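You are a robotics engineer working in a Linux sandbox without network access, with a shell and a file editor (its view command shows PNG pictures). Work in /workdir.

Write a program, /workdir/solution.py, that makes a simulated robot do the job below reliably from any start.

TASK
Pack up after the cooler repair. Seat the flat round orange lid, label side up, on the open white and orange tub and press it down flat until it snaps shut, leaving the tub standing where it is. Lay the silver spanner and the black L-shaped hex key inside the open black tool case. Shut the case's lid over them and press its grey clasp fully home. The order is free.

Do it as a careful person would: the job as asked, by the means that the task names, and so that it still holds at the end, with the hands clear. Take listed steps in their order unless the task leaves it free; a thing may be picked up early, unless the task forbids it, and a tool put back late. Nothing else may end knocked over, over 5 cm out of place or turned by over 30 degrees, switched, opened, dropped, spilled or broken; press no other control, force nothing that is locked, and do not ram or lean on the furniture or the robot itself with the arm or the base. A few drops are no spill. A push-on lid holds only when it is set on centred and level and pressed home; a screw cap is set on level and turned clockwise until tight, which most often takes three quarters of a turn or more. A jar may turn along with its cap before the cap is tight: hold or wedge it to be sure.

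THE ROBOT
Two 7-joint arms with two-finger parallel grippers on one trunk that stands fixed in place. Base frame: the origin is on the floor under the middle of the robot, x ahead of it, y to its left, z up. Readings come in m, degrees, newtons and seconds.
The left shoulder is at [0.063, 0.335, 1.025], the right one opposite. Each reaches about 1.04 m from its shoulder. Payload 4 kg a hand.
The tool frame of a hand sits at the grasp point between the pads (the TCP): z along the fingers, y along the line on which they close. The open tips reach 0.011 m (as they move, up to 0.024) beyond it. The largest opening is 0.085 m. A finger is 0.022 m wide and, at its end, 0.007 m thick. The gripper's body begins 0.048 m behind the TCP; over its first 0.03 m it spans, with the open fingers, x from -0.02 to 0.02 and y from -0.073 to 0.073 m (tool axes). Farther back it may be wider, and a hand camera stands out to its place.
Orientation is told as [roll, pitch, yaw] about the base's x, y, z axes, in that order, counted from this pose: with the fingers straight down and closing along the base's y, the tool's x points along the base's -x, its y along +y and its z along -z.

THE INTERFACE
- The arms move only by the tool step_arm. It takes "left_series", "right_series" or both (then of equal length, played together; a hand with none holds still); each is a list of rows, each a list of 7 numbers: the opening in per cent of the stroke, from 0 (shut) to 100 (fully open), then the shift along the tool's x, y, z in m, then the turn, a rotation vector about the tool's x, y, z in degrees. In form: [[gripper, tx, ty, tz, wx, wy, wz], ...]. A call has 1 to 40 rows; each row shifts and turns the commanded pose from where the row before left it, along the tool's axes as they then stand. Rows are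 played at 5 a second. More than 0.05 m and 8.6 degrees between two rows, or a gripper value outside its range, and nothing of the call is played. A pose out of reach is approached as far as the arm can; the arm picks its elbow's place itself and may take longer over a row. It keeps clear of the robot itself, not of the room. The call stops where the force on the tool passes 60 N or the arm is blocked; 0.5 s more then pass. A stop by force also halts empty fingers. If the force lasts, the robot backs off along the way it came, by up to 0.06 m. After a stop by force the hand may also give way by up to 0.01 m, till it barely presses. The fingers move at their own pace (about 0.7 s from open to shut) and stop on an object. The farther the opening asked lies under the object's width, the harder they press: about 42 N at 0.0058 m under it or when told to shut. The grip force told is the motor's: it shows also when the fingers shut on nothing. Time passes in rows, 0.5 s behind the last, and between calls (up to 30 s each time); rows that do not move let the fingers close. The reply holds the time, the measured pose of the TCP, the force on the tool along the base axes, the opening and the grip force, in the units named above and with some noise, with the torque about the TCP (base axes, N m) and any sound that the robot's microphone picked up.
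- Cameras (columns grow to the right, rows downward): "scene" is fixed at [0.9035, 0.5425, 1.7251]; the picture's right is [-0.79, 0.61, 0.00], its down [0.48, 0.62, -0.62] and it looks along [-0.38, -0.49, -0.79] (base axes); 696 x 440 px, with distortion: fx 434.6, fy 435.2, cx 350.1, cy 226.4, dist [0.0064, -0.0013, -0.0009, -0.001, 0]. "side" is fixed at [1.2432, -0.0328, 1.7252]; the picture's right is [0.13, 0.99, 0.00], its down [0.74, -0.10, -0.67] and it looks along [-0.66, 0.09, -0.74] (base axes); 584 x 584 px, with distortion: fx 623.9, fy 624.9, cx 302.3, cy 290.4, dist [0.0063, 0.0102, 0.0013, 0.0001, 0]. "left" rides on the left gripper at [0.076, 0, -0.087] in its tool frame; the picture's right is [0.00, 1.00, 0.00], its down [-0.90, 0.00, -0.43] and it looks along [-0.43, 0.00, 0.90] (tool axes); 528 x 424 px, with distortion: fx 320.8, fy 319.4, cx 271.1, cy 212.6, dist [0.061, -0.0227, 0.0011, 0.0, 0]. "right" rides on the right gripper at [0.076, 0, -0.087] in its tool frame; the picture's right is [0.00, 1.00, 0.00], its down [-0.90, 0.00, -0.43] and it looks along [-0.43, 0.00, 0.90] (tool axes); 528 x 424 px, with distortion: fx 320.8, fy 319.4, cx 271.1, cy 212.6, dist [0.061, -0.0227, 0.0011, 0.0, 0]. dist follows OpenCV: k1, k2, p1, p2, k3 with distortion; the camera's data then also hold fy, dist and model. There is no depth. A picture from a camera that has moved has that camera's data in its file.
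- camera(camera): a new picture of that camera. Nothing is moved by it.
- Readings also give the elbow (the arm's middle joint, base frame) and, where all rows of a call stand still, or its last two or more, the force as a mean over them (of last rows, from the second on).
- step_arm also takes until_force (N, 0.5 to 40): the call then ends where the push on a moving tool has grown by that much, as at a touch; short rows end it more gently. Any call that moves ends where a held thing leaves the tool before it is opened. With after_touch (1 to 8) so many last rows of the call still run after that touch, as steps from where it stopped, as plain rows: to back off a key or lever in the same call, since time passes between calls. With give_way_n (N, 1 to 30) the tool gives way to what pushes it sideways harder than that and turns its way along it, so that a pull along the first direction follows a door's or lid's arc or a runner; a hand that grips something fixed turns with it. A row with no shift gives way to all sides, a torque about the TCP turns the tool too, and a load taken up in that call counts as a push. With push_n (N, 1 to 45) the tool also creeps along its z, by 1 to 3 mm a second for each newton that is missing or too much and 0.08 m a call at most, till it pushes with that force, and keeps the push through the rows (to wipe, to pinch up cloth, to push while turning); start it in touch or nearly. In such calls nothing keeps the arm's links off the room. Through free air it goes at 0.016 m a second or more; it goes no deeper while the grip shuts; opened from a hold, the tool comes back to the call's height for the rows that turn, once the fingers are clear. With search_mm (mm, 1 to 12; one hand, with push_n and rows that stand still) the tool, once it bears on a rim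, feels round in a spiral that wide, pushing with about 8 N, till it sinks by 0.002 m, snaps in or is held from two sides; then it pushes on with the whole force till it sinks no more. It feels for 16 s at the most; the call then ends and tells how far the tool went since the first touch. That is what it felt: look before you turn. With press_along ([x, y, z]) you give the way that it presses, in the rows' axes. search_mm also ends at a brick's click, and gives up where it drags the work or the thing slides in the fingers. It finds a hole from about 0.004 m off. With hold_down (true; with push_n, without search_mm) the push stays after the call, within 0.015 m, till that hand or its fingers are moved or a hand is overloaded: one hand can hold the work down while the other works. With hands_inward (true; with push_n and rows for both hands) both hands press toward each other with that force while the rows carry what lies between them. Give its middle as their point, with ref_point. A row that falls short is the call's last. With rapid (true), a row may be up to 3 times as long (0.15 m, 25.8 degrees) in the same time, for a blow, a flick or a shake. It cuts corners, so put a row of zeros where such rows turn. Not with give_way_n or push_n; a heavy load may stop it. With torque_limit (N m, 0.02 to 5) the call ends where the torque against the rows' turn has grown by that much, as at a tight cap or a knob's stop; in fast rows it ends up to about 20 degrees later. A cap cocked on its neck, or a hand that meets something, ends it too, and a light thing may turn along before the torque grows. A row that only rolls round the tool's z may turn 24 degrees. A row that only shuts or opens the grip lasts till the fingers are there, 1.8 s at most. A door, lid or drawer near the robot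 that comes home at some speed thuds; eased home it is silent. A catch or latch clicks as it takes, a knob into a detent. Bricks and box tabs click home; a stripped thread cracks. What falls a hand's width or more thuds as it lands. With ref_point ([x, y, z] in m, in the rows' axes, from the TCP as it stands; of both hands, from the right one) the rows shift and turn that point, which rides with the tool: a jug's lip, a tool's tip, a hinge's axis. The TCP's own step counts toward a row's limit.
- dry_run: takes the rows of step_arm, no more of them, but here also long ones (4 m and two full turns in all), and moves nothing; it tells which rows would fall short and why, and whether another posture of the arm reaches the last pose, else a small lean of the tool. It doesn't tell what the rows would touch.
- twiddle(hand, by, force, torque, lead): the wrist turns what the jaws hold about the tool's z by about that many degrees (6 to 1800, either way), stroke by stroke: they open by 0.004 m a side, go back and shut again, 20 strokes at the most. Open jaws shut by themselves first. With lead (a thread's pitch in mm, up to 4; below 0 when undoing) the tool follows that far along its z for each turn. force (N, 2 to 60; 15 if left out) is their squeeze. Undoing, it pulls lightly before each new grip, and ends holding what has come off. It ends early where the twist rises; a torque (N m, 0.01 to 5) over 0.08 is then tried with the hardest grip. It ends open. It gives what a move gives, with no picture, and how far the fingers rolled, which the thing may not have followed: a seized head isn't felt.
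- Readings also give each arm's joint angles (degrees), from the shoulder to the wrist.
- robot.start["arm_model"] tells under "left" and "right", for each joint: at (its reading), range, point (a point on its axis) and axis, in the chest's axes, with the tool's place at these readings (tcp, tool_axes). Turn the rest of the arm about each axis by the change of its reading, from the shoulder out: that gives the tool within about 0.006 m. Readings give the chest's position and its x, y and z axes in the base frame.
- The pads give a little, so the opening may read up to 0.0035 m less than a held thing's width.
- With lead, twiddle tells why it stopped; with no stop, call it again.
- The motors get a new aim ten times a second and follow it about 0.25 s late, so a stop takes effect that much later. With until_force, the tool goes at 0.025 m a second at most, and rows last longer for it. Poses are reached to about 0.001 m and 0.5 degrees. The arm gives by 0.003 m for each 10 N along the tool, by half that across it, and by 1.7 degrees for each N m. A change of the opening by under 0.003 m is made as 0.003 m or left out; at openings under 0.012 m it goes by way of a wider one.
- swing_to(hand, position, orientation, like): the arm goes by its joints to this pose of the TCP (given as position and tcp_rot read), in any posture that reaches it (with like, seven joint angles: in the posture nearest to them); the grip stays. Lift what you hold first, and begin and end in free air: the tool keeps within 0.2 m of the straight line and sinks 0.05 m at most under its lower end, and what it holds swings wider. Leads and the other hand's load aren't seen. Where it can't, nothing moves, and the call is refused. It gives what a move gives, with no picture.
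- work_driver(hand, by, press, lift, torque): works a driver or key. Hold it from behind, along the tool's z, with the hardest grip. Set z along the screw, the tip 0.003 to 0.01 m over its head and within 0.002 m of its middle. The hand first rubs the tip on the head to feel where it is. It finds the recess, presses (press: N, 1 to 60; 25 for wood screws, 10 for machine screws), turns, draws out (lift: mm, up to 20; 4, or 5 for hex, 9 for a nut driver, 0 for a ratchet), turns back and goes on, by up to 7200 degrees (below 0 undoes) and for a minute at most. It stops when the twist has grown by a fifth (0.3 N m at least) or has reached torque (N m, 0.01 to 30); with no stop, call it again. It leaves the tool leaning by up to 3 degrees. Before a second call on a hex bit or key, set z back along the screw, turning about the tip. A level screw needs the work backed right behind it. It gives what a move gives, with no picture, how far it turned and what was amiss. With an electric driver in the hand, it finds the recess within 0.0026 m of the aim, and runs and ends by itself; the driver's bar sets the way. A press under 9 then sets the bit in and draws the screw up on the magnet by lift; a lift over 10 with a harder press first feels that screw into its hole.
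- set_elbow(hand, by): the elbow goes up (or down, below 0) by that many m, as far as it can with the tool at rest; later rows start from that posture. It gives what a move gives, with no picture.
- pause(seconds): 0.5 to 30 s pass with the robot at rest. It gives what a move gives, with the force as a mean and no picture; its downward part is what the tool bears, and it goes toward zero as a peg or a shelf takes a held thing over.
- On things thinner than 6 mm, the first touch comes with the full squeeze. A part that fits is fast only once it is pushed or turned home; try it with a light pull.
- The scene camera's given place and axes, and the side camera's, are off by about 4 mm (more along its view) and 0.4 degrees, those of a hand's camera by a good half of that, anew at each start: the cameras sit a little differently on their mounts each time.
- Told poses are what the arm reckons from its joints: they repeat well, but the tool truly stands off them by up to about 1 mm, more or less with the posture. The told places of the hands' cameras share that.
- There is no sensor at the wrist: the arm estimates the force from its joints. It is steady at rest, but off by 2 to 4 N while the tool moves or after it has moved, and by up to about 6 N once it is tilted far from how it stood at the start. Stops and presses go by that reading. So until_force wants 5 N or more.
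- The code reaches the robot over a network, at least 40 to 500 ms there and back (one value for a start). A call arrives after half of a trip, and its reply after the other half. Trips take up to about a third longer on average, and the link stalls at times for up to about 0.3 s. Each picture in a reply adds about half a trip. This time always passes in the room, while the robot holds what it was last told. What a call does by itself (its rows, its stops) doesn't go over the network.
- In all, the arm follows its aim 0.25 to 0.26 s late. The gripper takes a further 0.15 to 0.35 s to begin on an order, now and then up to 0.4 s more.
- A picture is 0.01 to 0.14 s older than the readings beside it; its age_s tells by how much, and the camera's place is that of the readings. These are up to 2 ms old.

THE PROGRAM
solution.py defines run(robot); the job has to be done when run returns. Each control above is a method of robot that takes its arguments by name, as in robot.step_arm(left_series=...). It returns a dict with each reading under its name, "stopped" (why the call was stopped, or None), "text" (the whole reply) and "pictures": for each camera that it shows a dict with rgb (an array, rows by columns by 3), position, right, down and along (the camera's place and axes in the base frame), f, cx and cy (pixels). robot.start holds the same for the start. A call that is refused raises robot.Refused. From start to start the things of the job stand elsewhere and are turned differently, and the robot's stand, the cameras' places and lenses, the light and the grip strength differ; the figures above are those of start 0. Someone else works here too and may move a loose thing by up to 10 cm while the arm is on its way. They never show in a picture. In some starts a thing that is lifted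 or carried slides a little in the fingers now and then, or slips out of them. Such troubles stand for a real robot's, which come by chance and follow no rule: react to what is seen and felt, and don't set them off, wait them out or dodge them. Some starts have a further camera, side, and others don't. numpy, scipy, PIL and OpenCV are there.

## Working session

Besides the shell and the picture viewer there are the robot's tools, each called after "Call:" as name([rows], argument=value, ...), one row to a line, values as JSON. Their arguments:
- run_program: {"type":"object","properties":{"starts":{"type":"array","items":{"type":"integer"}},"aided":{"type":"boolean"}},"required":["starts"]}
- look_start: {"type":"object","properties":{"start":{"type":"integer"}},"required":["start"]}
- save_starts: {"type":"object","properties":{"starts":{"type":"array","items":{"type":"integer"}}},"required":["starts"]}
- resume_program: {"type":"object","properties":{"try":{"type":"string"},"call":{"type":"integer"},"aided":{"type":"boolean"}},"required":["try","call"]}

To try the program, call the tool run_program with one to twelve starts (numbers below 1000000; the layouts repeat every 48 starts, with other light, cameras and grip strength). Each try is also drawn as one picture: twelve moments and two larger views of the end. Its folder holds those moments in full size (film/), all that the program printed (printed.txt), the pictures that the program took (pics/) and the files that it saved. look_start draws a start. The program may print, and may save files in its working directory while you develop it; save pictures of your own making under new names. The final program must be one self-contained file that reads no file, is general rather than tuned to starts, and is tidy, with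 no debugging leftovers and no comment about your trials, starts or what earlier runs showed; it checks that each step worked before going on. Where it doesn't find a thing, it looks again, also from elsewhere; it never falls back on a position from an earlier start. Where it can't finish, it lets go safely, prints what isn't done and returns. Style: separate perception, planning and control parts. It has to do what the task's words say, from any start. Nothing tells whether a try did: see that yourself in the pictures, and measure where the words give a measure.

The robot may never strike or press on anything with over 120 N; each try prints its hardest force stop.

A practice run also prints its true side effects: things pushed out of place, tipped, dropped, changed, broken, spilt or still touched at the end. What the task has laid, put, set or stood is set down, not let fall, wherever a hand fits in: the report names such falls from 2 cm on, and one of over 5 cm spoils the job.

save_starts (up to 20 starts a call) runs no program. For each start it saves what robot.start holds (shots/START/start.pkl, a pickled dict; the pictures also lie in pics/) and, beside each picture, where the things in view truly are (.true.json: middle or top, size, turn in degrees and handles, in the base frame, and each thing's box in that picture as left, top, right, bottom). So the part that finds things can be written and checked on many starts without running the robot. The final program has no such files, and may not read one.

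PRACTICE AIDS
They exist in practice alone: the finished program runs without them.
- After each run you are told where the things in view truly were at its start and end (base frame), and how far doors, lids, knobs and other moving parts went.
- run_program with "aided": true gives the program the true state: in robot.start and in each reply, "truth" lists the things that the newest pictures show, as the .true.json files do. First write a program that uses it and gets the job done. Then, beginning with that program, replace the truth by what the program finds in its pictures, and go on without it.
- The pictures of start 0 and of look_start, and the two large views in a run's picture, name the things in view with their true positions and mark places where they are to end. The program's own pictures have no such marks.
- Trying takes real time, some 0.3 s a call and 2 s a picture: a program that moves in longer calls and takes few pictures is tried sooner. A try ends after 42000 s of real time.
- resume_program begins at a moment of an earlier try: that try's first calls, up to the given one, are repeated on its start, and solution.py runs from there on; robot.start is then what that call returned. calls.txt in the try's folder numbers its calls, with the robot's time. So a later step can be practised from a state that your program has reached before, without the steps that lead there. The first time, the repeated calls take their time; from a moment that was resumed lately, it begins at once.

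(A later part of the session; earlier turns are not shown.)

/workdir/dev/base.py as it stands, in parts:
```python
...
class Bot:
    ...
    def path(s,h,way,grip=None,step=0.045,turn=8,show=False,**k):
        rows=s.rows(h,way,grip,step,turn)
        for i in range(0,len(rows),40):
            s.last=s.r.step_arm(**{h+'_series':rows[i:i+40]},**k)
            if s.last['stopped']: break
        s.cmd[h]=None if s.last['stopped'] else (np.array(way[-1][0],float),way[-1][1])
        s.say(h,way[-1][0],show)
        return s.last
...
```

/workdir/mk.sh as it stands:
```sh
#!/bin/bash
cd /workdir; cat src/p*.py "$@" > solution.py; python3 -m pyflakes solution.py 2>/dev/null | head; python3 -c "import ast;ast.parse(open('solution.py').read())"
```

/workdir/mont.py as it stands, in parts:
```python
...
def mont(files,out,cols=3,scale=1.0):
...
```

View /workdir/tmp/m1.png

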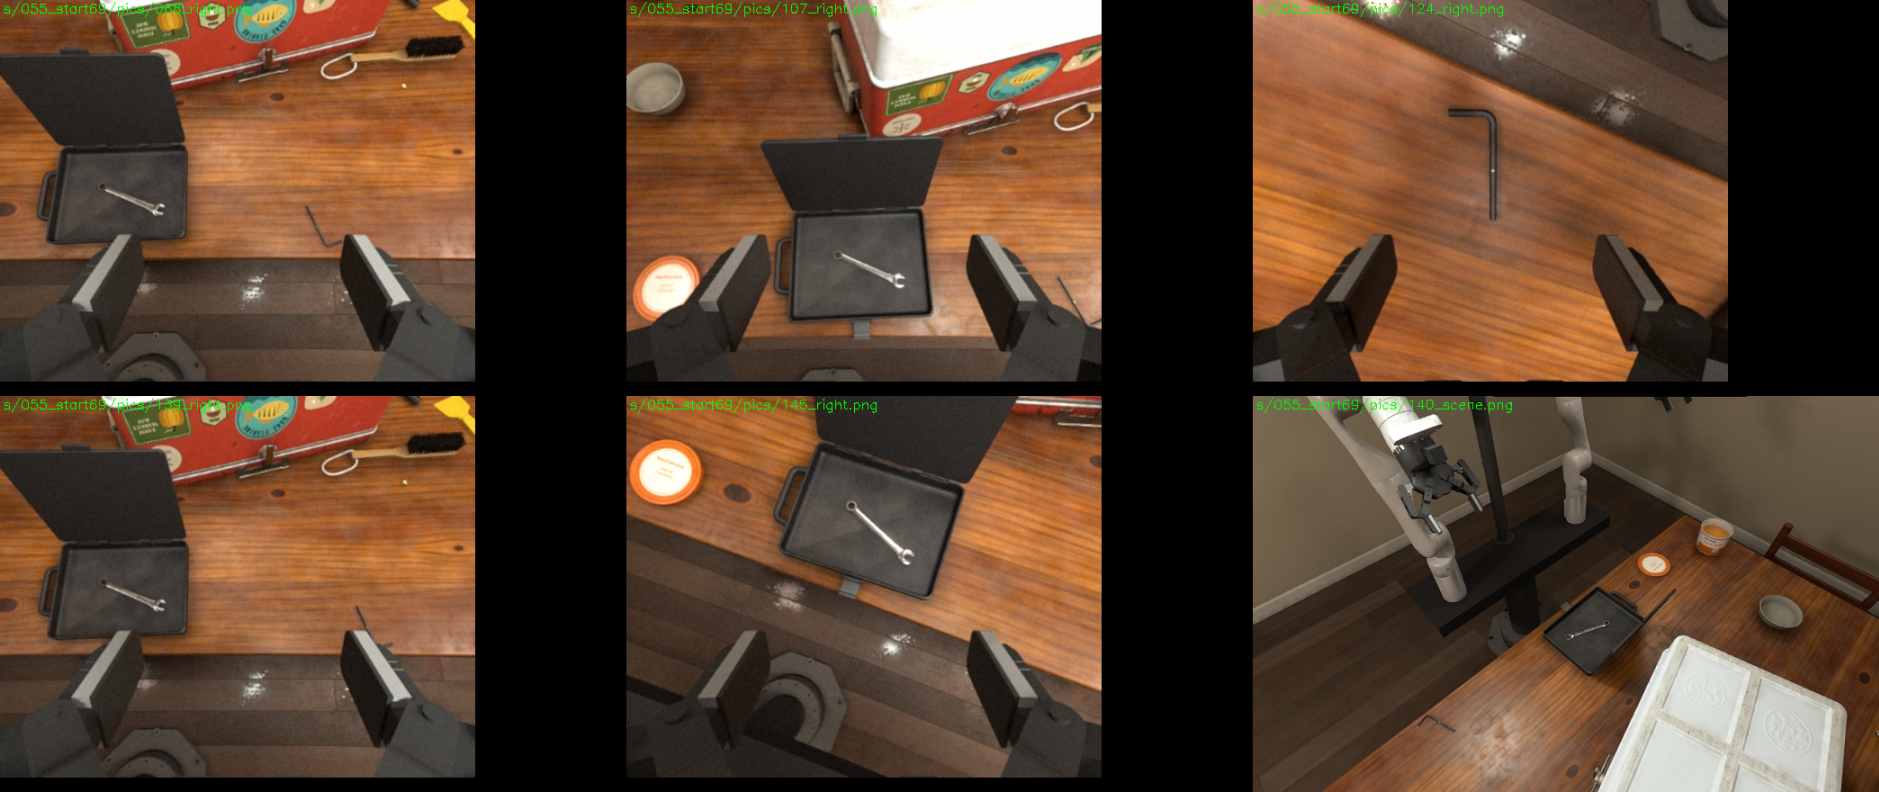

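```bash
cd /workdir && ./mk.sh
```

```text
(no output)
```

Call:
run_program(starts=[80,81,82,83,117,125,126,96,97,98,99,100])

```text
start 80: the program ran to its end; ended at 451 s after 238 calls; force stops 0; side effects: none; picture: runs/056_start80/film.png
truly, at the start (base frame, m): hand cleaner tub middle [0.724, 0.35, 0.925], turned 0.0 degrees; spanner middle [0.485, -0.149, 0.883], turned -19.0 degrees; tool case top [0.768, 0.097, 0.884], turned -3.0 degrees; hex key middle [0.685, -0.182, 0.882], turned -40.0 degrees; tool case lid middle [0.663, 0.103, 1.01], turned to 91.5 degrees (shut 0.0, open 105.0); tool case clasp middle [0.886, 0.09, 0.889], turned to 75.0 degrees (shut 0.0, open 75.0); lid middle [0.52, 0.32, 0.885], turned -90.0 degrees
truly, at the end (base frame, m): hand cleaner tub middle [0.724, 0.35, 0.925], turned 0.0 degrees; spanner middle [0.786, 0.106, 0.887], turned -63.0 degrees; tool case top [0.767, 0.096, 0.884], turned -3.0 degrees; hex key middle [0.782, 0.055, 0.886], turned -62.0 degrees; tool case lid middle [0.768, 0.096, 0.91], turned to -0.0 degrees (shut 0.0, open 105.0); tool case clasp middle [0.877, 0.091, 0.905], turned to 0.0 degrees (shut 0.0, open 75.0)
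truly, parts that move: tool case lid turns from 0 (shut) to 105 (open) degrees: 91.5 at the start, -0 to 100.8 on the way, -0 at the end; tool case clasp turns from 0 (shut) to 75 (open) degrees: 75 at the start, -0 to 75 on the way, 0 at the end; cooler latch turns from 0 (shut) to 90 (open) degrees: -0 at the start, -0 to -0 on the way, -0 at the end; plain end carrying handle turns from 0 (shut) to 168 (open) degrees: -0 at the start, -0 to -0 on the way, -0 at the end; cooler lid turns from 0 (shut) to 100 (open) degrees: -0 at the start, -0 to -0 on the way, -0 at the end
done

start 81: the program ran to its end; ended at 327 s after 212 calls; force stops 0; side effects: none; picture: runs/056_start81/film.png
truly, at the start (base frame, m): hand cleaner tub middle [0.723, 0.261, 0.925], turned -167.0 degrees; spanner middle [0.772, -0.469, 0.883], turned -10.0 degrees; tool case top [0.647, -0.053, 0.884], turned -87.0 degrees; hex key middle [0.638, -0.425, 0.882], turned -105.0 degrees; tool case lid middle [0.642, 0.053, 1.01], turned to 92.1 degrees (shut 0.0, open 105.0); tool case clasp middle [0.653, -0.171, 0.889], turned to 75.0 degrees (shut 0.0, open 75.0)
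truly, at the end (base frame, m): hand cleaner tub middle [0.723, 0.261, 0.925], turned -167.0 degrees; spanner middle [0.657, -0.086, 0.887], turned -11.0 degrees; tool case top [0.654, -0.05, 0.884], turned -88.0 degrees; hex key middle [0.636, -0.02, 0.886], turned -14.0 degrees; tool case lid middle [0.654, -0.051, 0.91], turned to -0.0 degrees (shut 0.0, open 105.0); tool case clasp middle [0.658, -0.16, 0.905], turned to 0.0 degrees (shut 0.0, open 75.0)
truly, parts that move: tool case lid turns from 0 (shut) to 105 (open) degrees: 92.1 at the start, -0 to 105 on the way, -0 at the end; tool case clasp turns from 0 (shut) to 75 (open) degrees: 75 at the start, -0 to 75 on the way, 0 at the end; cooler latch turns from 0 (shut) to 90 (open) degrees: -0 at the start, -0 to -0 on the way, -0 at the end; cooler lid turns from 0 (shut) to 100 (open) degrees: -0 at the start, -0 to -0 on the way, -0 at the end; plain end carrying handle turns from 0 (shut) to 168 (open) degrees: -0 at the start, -0 to -0 on the way, -0 at the end
done

start 82: the program ran to its end; ended at 505 s after 292 calls; force stops 0; side effects: none; picture: runs/056_start82/film.png
truly, at the start (base frame, m): hand cleaner tub middle [0.785, 0.169, 0.925], turned 163.0 degrees; spanner middle [0.76, -0.167, 0.883], turned -86.0 degrees; tool case top [0.582, -0.098, 0.884], turned 14.0 degrees; hex key middle [0.672, -0.526, 0.882], turned -63.0 degrees; tool case lid middle [0.479, -0.124, 1.01], turned to 92.1 degrees (shut 0.0, open 105.0); tool case clasp middle [0.696, -0.07, 0.889], turned to 75.0 degrees (shut 0.0, open 75.0); tool case middle [0.589, -0.115, 0.893], turned 14.0 degrees
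truly, at the end (base frame, m): hand cleaner tub middle [0.786, 0.169, 0.925], turned 163.0 degrees; spanner middle [0.601, -0.115, 0.887], turned -100.0 degrees; tool case top [0.581, -0.103, 0.884], turned 15.0 degrees; hex key middle [0.545, -0.071, 0.886], turned -87.0 degrees; tool case lid middle [0.581, -0.102, 0.91], turned to -0.0 degrees (shut 0.0, open 105.0); tool case clasp middle [0.687, -0.074, 0.905], turned to 0.0 degrees (shut 0.0, open 75.0)
truly, parts that move: tool case lid turns from 0 (shut) to 105 (open) degrees: 92.1 at the start, -0 to 105 on the way, -0 at the end; tool case clasp turns from 0 (shut) to 75 (open) degrees: 75 at the start, -0 to 75 on the way, 0 at the end; cooler latch turns from 0 (shut) to 90 (open) degrees: -0 at the start, -0 to -0 on the way, -0 at the end; plain end carrying handle turns from 0 (shut) to 168 (open) degrees: -0 at the start, -0 to -0 on the way, -0 at the end; cooler lid turns from 0 (shut) to 100 (open) degrees: -0 at the start, -0 to -0 on the way, -0 at the end
setback: the spanner is not felt where it should be
setback: the right hand was stopped: stopped in row 11 (right hand): the held thing left the tool; the commanded pose is now the measured one
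done

start 83: the program ran to its end; ended at 332 s after 211 calls; force stops 0; side effects: none; picture: runs/056_start83/film.png
truly, at the start (base frame, m): hand cleaner tub middle [0.654, 0.451, 0.925], turned -176.0 degrees; spanner middle [0.801, -0.441, 0.883], turned -27.0 degrees; tool case top [0.713, 0.042, 0.884], turned -112.0 degrees; hex key middle [0.552, -0.348, 0.882], turned -172.0 degrees; tool case lid middle [0.753, 0.14, 1.01], turned to 92.1 degrees (shut 0.0, open 105.0); tool case clasp middle [0.668, -0.067, 0.889], turned to 75.0 degrees (shut 0.0, open 75.0)
truly, at the end (base frame, m): hand cleaner tub middle [0.657, 0.453, 0.925], turned -175.0 degrees; spanner middle [0.706, -0.001, 0.887], turned -28.0 degrees; tool case top [0.72, 0.042, 0.884], turned -113.0 degrees; hex key middle [0.723, 0.058, 0.886], turned 174.0 degrees; tool case lid middle [0.72, 0.042, 0.91], turned to -0.0 degrees (shut 0.0, open 105.0); tool case clasp middle [0.678, -0.059, 0.905], turned to 0.0 degrees (shut 0.0, open 75.0); lid middle [0.657, 0.453, 0.968], turned -77.0 degrees
truly, parts that move: tool case lid turns from 0 (shut) to 105 (open) degrees: 92.1 at the start, -0 to 105 on the way, -0 at the end; tool case clasp turns from 0 (shut) to 75 (open) degrees: 75 at the start, -0 to 75 on the way, 0 at the end; cooler latch turns from 0 (shut) to 90 (open) degrees: -0 at the start, -0 to -0 on the way, -0 at the end; cooler lid turns from 0 (shut) to 100 (open) degrees: -0 at the start, -0 to -0 on the way, -0 at the end; plain end carrying handle turns from 0 (shut) to 168 (open) degrees: -0 at the start, -0 to -0 on the way, -0 at the end
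done

start 117: the program ran to its end; ended at 434 s after 269 calls; force stops 0; side effects: none; picture: runs/056_start117/film.png
truly, at the start (base frame, m): hand cleaner tub middle [0.654, 0.454, 0.925], turned 34.0 degrees; spanner middle [0.777, -0.394, 0.883], turned -97.0 degrees; tool case top [0.612, -0.136, 0.884], turned -178.0 degrees; hex key middle [0.548, -0.546, 0.882], turned -158.0 degrees; tool case lid middle [0.718, -0.132, 1.01], turned to 92.1 degrees (shut 0.0, open 105.0); tool case clasp middle [0.494, -0.141, 0.889], turned to 75.0 degrees (shut 0.0, open 75.0); lid middle [0.57, 0.22, 0.885], turned -90.0 degrees; tool case middle [0.608, -0.118, 0.893], turned -178.0 degrees
truly, at the end (base frame, m): hand cleaner tub middle [0.656, 0.456, 0.925], turned 34.0 degrees; spanner middle [0.604, -0.15, 0.887], turned -113.0 degrees; tool case top [0.617, -0.135, 0.884], turned -178.0 degrees; hex key middle [0.666, -0.156, 0.886], turned -106.0 degrees; tool case lid middle [0.616, -0.135, 0.91], turned to -0.0 degrees (shut 0.0, open 105.0); tool case clasp middle [0.507, -0.138, 0.905], turned to 0.0 degrees (shut 0.0, open 75.0); lid middle [0.656, 0.456, 0.968], turned -80.0 degrees
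truly, parts that move: tool case lid turns from 0 (shut) to 105 (open) degrees: 92.1 at the start, -0 to 105 on the way, -0 at the end; tool case clasp turns from 0 (shut) to 75 (open) degrees: 75 at the start, -0 to 75 on the way, 0 at the end; cooler latch turns from 0 (shut) to 90 (open) degrees: -0 at the start, -0 to -0 on the way, -0 at the end; cooler lid turns from 0 (shut) to 100 (open) degrees: -0 at the start, -0 to -0 on the way, -0 at the end; plain end carrying handle turns from 0 (shut) to 168 (open) degrees: -0 at the start, -0 to -0 on the way, -0 at the end
setback: the hex key is not in the fingers
setback: the right hand was stopped: stopped in row 4 (right hand): the held thing left the tool; the commanded pose is now the measured one
done

start 125: the program ran to its end; ended at 571 s after 280 calls; force stops 0; side effects: none; picture: runs/056_start125/film.png
truly, at the start (base frame, m): hand cleaner tub middle [0.513, 0.427, 0.925], turned -102.0 degrees; spanner middle [0.589, -0.489, 0.883], turned 116.0 degrees; tool case top [0.517, 0.074, 0.884], turned -51.0 degrees; hex key middle [0.424, -0.154, 0.882], turned 13.0 degrees; tool case lid middle [0.45, 0.157, 1.01], turned to 92.1 degrees (shut 0.0, open 105.0); tool case clasp middle [0.591, -0.018, 0.889], turned to 75.0 degrees (shut 0.0, open 75.0); lid middle [0.37, 0.32, 0.885], turned -90.0 degrees; tool case middle [0.505, 0.06, 0.893], turned -51.0 degrees
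truly, at the end (base frame, m): hand cleaner tub middle [0.513, 0.427, 0.925], turned -102.0 degrees; spanner middle [0.497, 0.053, 0.887], turned 87.0 degrees; tool case top [0.52, 0.067, 0.884], turned -52.0 degrees; hex key middle [0.56, 0.076, 0.886], turned 57.0 degrees; tool case lid middle [0.52, 0.066, 0.91], turned to -0.0 degrees (shut 0.0, open 105.0); tool case clasp middle [0.588, -0.02, 0.905], turned to 0.0 degrees (shut 0.0, open 75.0); lid middle [0.513, 0.427, 0.968], turned -67.0 degrees
truly, parts that move: tool case lid turns from 0 (shut) to 105 (open) degrees: 92.1 at the start, -0 to 105 on the way, -0 at the end; tool case clasp turns from 0 (shut) to 75 (open) degrees: 75 at the start, -0 to 75 on the way, 0 at the end; cooler latch turns from 0 (shut) to 90 (open) degrees: -0 at the start, -0 to -0 on the way, -0 at the end; cooler lid turns from 0 (shut) to 100 (open) degrees: -0 at the start, -0 to -0 on the way, -0 at the end; drain end carrying handle turns from 0 (shut) to 168 (open) degrees: -0 at the start, -0 to -0 on the way, -0 at the end; plain end carrying handle turns from 0 (shut) to 168 (open) degrees: -0 at the start, -0 to -0 on the way, -0 at the end
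setback: the bench is not seen
done

start 126: the program ran to its end; ended at 397 s after 235 calls; force stops 0; side effects: none; picture: runs/056_start126/film.png
truly, at the start (base frame, m): hand cleaner tub middle [0.69, 0.326, 0.925], turned 33.0 degrees; spanner middle [0.579, -0.331, 0.883], turned -28.0 degrees; tool case top [0.641, -0.015, 0.884], turned -4.0 degrees; hex key middle [0.74, -0.345, 0.882], turned 141.0 degrees; tool case lid middle [0.535, -0.008, 1.01], turned to 92.1 degrees (shut 0.0, open 105.0); tool case clasp middle [0.758, -0.024, 0.889], turned to 75.0 degrees (shut 0.0, open 75.0); lid middle [0.52, 0.37, 0.885], turned -90.0 degrees
truly, at the end (base frame, m): hand cleaner tub middle [0.69, 0.326, 0.925], turned 33.0 degrees; spanner middle [0.637, -0.062, 0.887], turned 32.0 degrees; tool case top [0.64, -0.016, 0.884], turned -4.0 degrees; hex key middle [0.671, 0.016, 0.886], turned -144.0 degrees; tool case lid middle [0.641, -0.016, 0.91], turned to -0.0 degrees (shut 0.0, open 105.0); tool case clasp middle [0.75, -0.024, 0.905], turned to 0.0 degrees (shut 0.0, open 75.0)
truly, parts that move: tool case lid turns from 0 (shut) to 105 (open) degrees: 92.1 at the start, -0 to 92.1 on the way, -0 at the end; tool case clasp turns from 0 (shut) to 75 (open) degrees: 75 at the start, -0 to 75 on the way, 0 at the end; cooler latch turns from 0 (shut) to 90 (open) degrees: -0 at the start, -0 to -0 on the way, -0 at the end; plain end carrying handle turns from 0 (shut) to 168 (open) degrees: -0 at the start, -0 to -0 on the way, -0 at the end; cooler lid turns from 0 (shut) to 100 (open) degrees: -0 at the start, -0 to -0 on the way, -0 at the end
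done

start 96: the program ran to its end; ended at 377 s after 209 calls; force stops 0; side effects: none; picture: runs/056_start96/film.png
truly, at the start (base frame, m): hand cleaner tub middle [0.891, 0.255, 0.925], turned 29.0 degrees; spanner middle [0.73, -0.285, 0.883], turned 25.0 degrees; tool case top [0.646, 0.104, 0.884], turned -73.0 degrees; hex key middle [0.575, -0.242, 0.882], turned -22.0 degrees; tool case lid middle [0.615, 0.206, 1.01], turned to 92.1 degrees (shut 0.0, open 105.0); tool case clasp middle [0.68, -0.009, 0.889], turned to 75.0 degrees (shut 0.0, open 75.0); lid middle [0.57, 0.32, 0.885], turned -90.0 degrees
truly, at the end (base frame, m): hand cleaner tub middle [0.892, 0.255, 0.925], turned 29.0 degrees; spanner middle [0.651, 0.081, 0.887], turned 23.0 degrees; tool case top [0.646, 0.109, 0.884], turned -75.0 degrees; tool case lid middle [0.646, 0.108, 0.91], turned to -0.0 degrees (shut 0.0, open 105.0); tool case clasp middle [0.674, 0.002, 0.905], turned to 0.0 degrees (shut 0.0, open 75.0)
truly, parts that move: tool case lid turns from 0 (shut) to 105 (open) degrees: 92.1 at the start, -0 to 104.9 on the way, -0 at the end; tool case clasp turns from 0 (shut) to 75 (open) degrees: 75 at the start, -0 to 75 on the way, 0 at the end; cooler latch turns from 0 (shut) to 90 (open) degrees: -0 at the start, -0 to -0 on the way, -0 at the end; cooler lid turns from 0 (shut) to 100 (open) degrees: -0 at the start, -0 to -0 on the way, -0 at the end; plain end carrying handle turns from 0 (shut) to 168 (open) degrees: -0 at the start, -0 to -0 on the way, -0 at the end
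done

start 97: the program ran to its end; ended at 630 s after 337 calls; force stops 0; side effects: none; picture: runs/056_start97/film.png
truly, at the start (base frame, m): hand cleaner tub middle [0.67, 0.438, 0.925], turned -98.0 degrees; spanner middle [0.742, -0.505, 0.883], turned 101.0 degrees; tool case top [0.834, 0.069, 0.884], turned -111.0 degrees; hex key middle [0.567, -0.313, 0.882], turned 97.0 degrees; tool case lid middle [0.872, 0.168, 1.01], turned to 92.1 degrees (shut 0.0, open 105.0); tool case clasp middle [0.792, -0.041, 0.889], turned to 75.0 degrees (shut 0.0, open 75.0)
truly, at the end (base frame, m): hand cleaner tub middle [0.67, 0.438, 0.925], turned -98.0 degrees; spanner middle [0.796, 0.063, 0.887], turned -155.0 degrees; tool case top [0.829, 0.061, 0.884], turned -111.0 degrees; hex key middle [0.849, 0.024, 0.886], turned -158.0 degrees; tool case lid middle [0.829, 0.06, 0.91], turned to -0.0 degrees (shut 0.0, open 105.0); tool case clasp middle [0.79, -0.042, 0.905], turned to 0.0 degrees (shut 0.0, open 75.0)
truly, parts that move: tool case lid turns from 0 (shut) to 105 (open) degrees: 92.1 at the start, -0 to 105 on the way, -0 at the end; tool case clasp turns from 0 (shut) to 75 (open) degrees: 75 at the start, -0 to 75 on the way, 0 at the end; cooler latch turns from 0 (shut) to 90 (open) degrees: -0 at the start, -0 to -0 on the way, -0 at the end; cooler lid turns from 0 (shut) to 100 (open) degrees: -0 at the start, -0 to -0 on the way, -0 at the end; drain end carrying handle turns from 0 (shut) to 168 (open) degrees: -0 at the start, -0 to -0 on the way, -0 at the end; plain end carrying handle turns from 0 (shut) to 168 (open) degrees: -0 at the start, -0 to -0 on the way, -0 at the end
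setback: the clasp did not click
done

start 98: the program ran to its end; ended at 375 s after 206 calls; force stops 0; side effects: none; picture: runs/056_start98/film.png
truly, at the start (base frame, m): hand cleaner tub middle [0.616, 0.463, 0.925], turned 3.0 degrees; spanner middle [0.845, -0.46, 0.883], turned -165.0 degrees; tool case top [0.579, -0.092, 0.884], turned -10.0 degrees; hex key middle [0.77, -0.318, 0.882], turned 138.0 degrees; tool case lid middle [0.474, -0.073, 1.01], turned to 92.1 degrees (shut 0.0, open 105.0); tool case clasp middle [0.695, -0.113, 0.889], turned to 75.0 degrees (shut 0.0, open 75.0); lid middle [0.57, 0.27, 0.885], turned -90.0 degrees; tool case middle [0.579, -0.11, 0.893], turned -10.0 degrees
truly, at the end (base frame, m): hand cleaner tub middle [0.616, 0.463, 0.925], turned 3.0 degrees; spanner middle [0.625, -0.105, 0.887], turned -105.0 degrees; tool case top [0.579, -0.096, 0.884], turned -10.0 degrees; hex key middle [0.584, -0.065, 0.886], turned -101.0 degrees; tool case lid middle [0.58, -0.097, 0.91], turned to -0.0 degrees (shut 0.0, open 105.0); tool case clasp middle [0.687, -0.116, 0.905], turned to 0.0 degrees (shut 0.0, open 75.0); lid middle [0.616, 0.463, 0.968], turned -79.0 degrees
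truly, parts that move: tool case lid turns from 0 (shut) to 105 (open) degrees: 92.1 at the start, -0 to 104.5 on the way, -0 at the end; tool case clasp turns from 0 (shut) to 75 (open) degrees: 75 at the start, -0 to 75 on the way, 0 at the end; cooler latch turns from 0 (shut) to 90 (open) degrees: -0 at the start, -0 to -0 on the way, -0 at the end; cooler lid turns from 0 (shut) to 100 (open) degrees: -0 at the start, -0 to -0 on the way, -0 at the end; plain end carrying handle turns from 0 (shut) to 168 (open) degrees: -0 at the start, -0 to -0 on the way, -0 at the end
done

start 99: the program ran to its end; ended at 536 s after 251 calls; force stops 0; side effects: none; picture: runs/056_start99/film.png
truly, at the start (base frame, m): hand cleaner tub middle [0.75, 0.282, 0.925], turned 104.0 degrees; spanner middle [0.771, -0.16, 0.883], turned 15.0 degrees; tool case top [0.592, 0.042, 0.884], turned 80.0 degrees; hex key middle [0.626, -0.305, 0.882], turned 28.0 degrees; tool case lid middle [0.574, -0.063, 1.01], turned to 92.1 degrees (shut 0.0, open 105.0); tool case clasp middle [0.612, 0.158, 0.889], turned to 75.0 degrees (shut 0.0, open 75.0); tool case middle [0.61, 0.042, 0.893], turned 80.0 degrees
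truly, at the end (base frame, m): hand cleaner tub middle [0.75, 0.282, 0.925], turned 104.0 degrees; spanner middle [0.61, 0.049, 0.887], turned 17.0 degrees; tool case top [0.595, 0.038, 0.884], turned 80.0 degrees; hex key middle [0.602, -0.019, 0.886], turned 8.0 degrees; tool case lid middle [0.595, 0.038, 0.91], turned to -0.0 degrees (shut 0.0, open 105.0); tool case clasp middle [0.614, 0.146, 0.905], turned to 0.0 degrees (shut 0.0, open 75.0)
truly, parts that move: tool case lid turns from 0 (shut) to 105 (open) degrees: 92.1 at the start, -0 to 105 on the way, -0 at the end; tool case clasp turns from 0 (shut) to 75 (open) degrees: 75 at the start, -0 to 75 on the way, 0 at the end; cooler latch turns from 0 (shut) to 90 (open) degrees: -0 at the start, -0 to -0 on the way, -0 at the end; plain end carrying handle turns from 0 (shut) to 168 (open) degrees: -0 at the start, -0 to -0 on the way, -0 at the end; cooler lid turns from 0 (shut) to 100 (open) degrees: -0 at the start, -0 to -0 on the way, -0 at the end
setback: the right hand was stopped: stopped in row 7 (right hand): the held thing left the tool; the commanded pose is now the measured one
setback: the right hand was stopped: stopped in row 10 (right hand): the held thing left the tool; the commanded pose is now the measured one
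done

start 100: the program ran to its end; ended at 389 s after 204 calls; force stops 0; side effects: none; picture: runs/056_start100/film.png
truly, at the start (base frame, m): hand cleaner tub middle [0.808, 0.218, 0.925], turned 70.0 degrees; spanner middle [0.726, -0.235, 0.883], turned 163.0 degrees; tool case top [0.543, 0.046, 0.884], turned -23.0 degrees; hex key middle [0.72, -0.43, 0.882], turned 49.0 degrees; tool case lid middle [0.424, 0.096, 1.006], turned to 105.0 degrees (shut 0.0, open 105.0); tool case clasp middle [0.651, 0.0, 0.889], turned to 75.0 degrees (shut 0.0, open 75.0); tool case middle [0.539, 0.028, 0.893], turned -23.0 degrees
truly, at the end (base frame, m): hand cleaner tub middle [0.809, 0.218, 0.925], turned 70.0 degrees; spanner middle [0.564, 0.056, 0.887], turned -137.0 degrees; tool case top [0.545, 0.05, 0.884], turned -23.0 degrees; hex key middle [0.552, -0.013, 0.886], turned 21.0 degrees; tool case lid middle [0.545, 0.049, 0.91], turned to -0.0 degrees (shut 0.0, open 105.0); tool case clasp middle [0.646, 0.007, 0.905], turned to 0.0 degrees (shut 0.0, open 75.0)
truly, parts that move: tool case lid turns from 0 (shut) to 105 (open) degrees: 105 at the start, -0 to 105 on the way, -0 at the end; tool case clasp turns from 0 (shut) to 75 (open) degrees: 75 at the start, -0 to 75 on the way, 0 at the end; cooler latch turns from 0 (shut) to 90 (open) degrees: -0 at the start, -0 to -0 on the way, -0 at the end; plain end carrying handle turns from 0 (shut) to 168 (open) degrees: -0 at the start, -0 to -0 on the way, -0 at the end; cooler lid turns from 0 (shut) to 100 (open) degrees: -0 at the start, -0 to -0 on the way, -0 at the end
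done
```

```bash
cd /workdir && cat > dev/t_last.py <<'E'
import glob,sys,cv2,numpy as np
sys.path.insert(0,'/workdir'); from mont import mont
ds=sorted([d for r in sys.argv[1:] for d in glob.glob(f'/workdir/runs/{r}_start*')],key=lambda d:int(d.split('start')[1]))
mont([sorted(glob.glob(d+'/film/*.png'))[-1] for d in ds],'/workdir/tmp/m1.png',4,0.62)
E
python3 dev/t_last.py 056; cp tmp/m1.png tmp/m2.png; python3 dev/t_last.py 055
```

```text
(no output)
```

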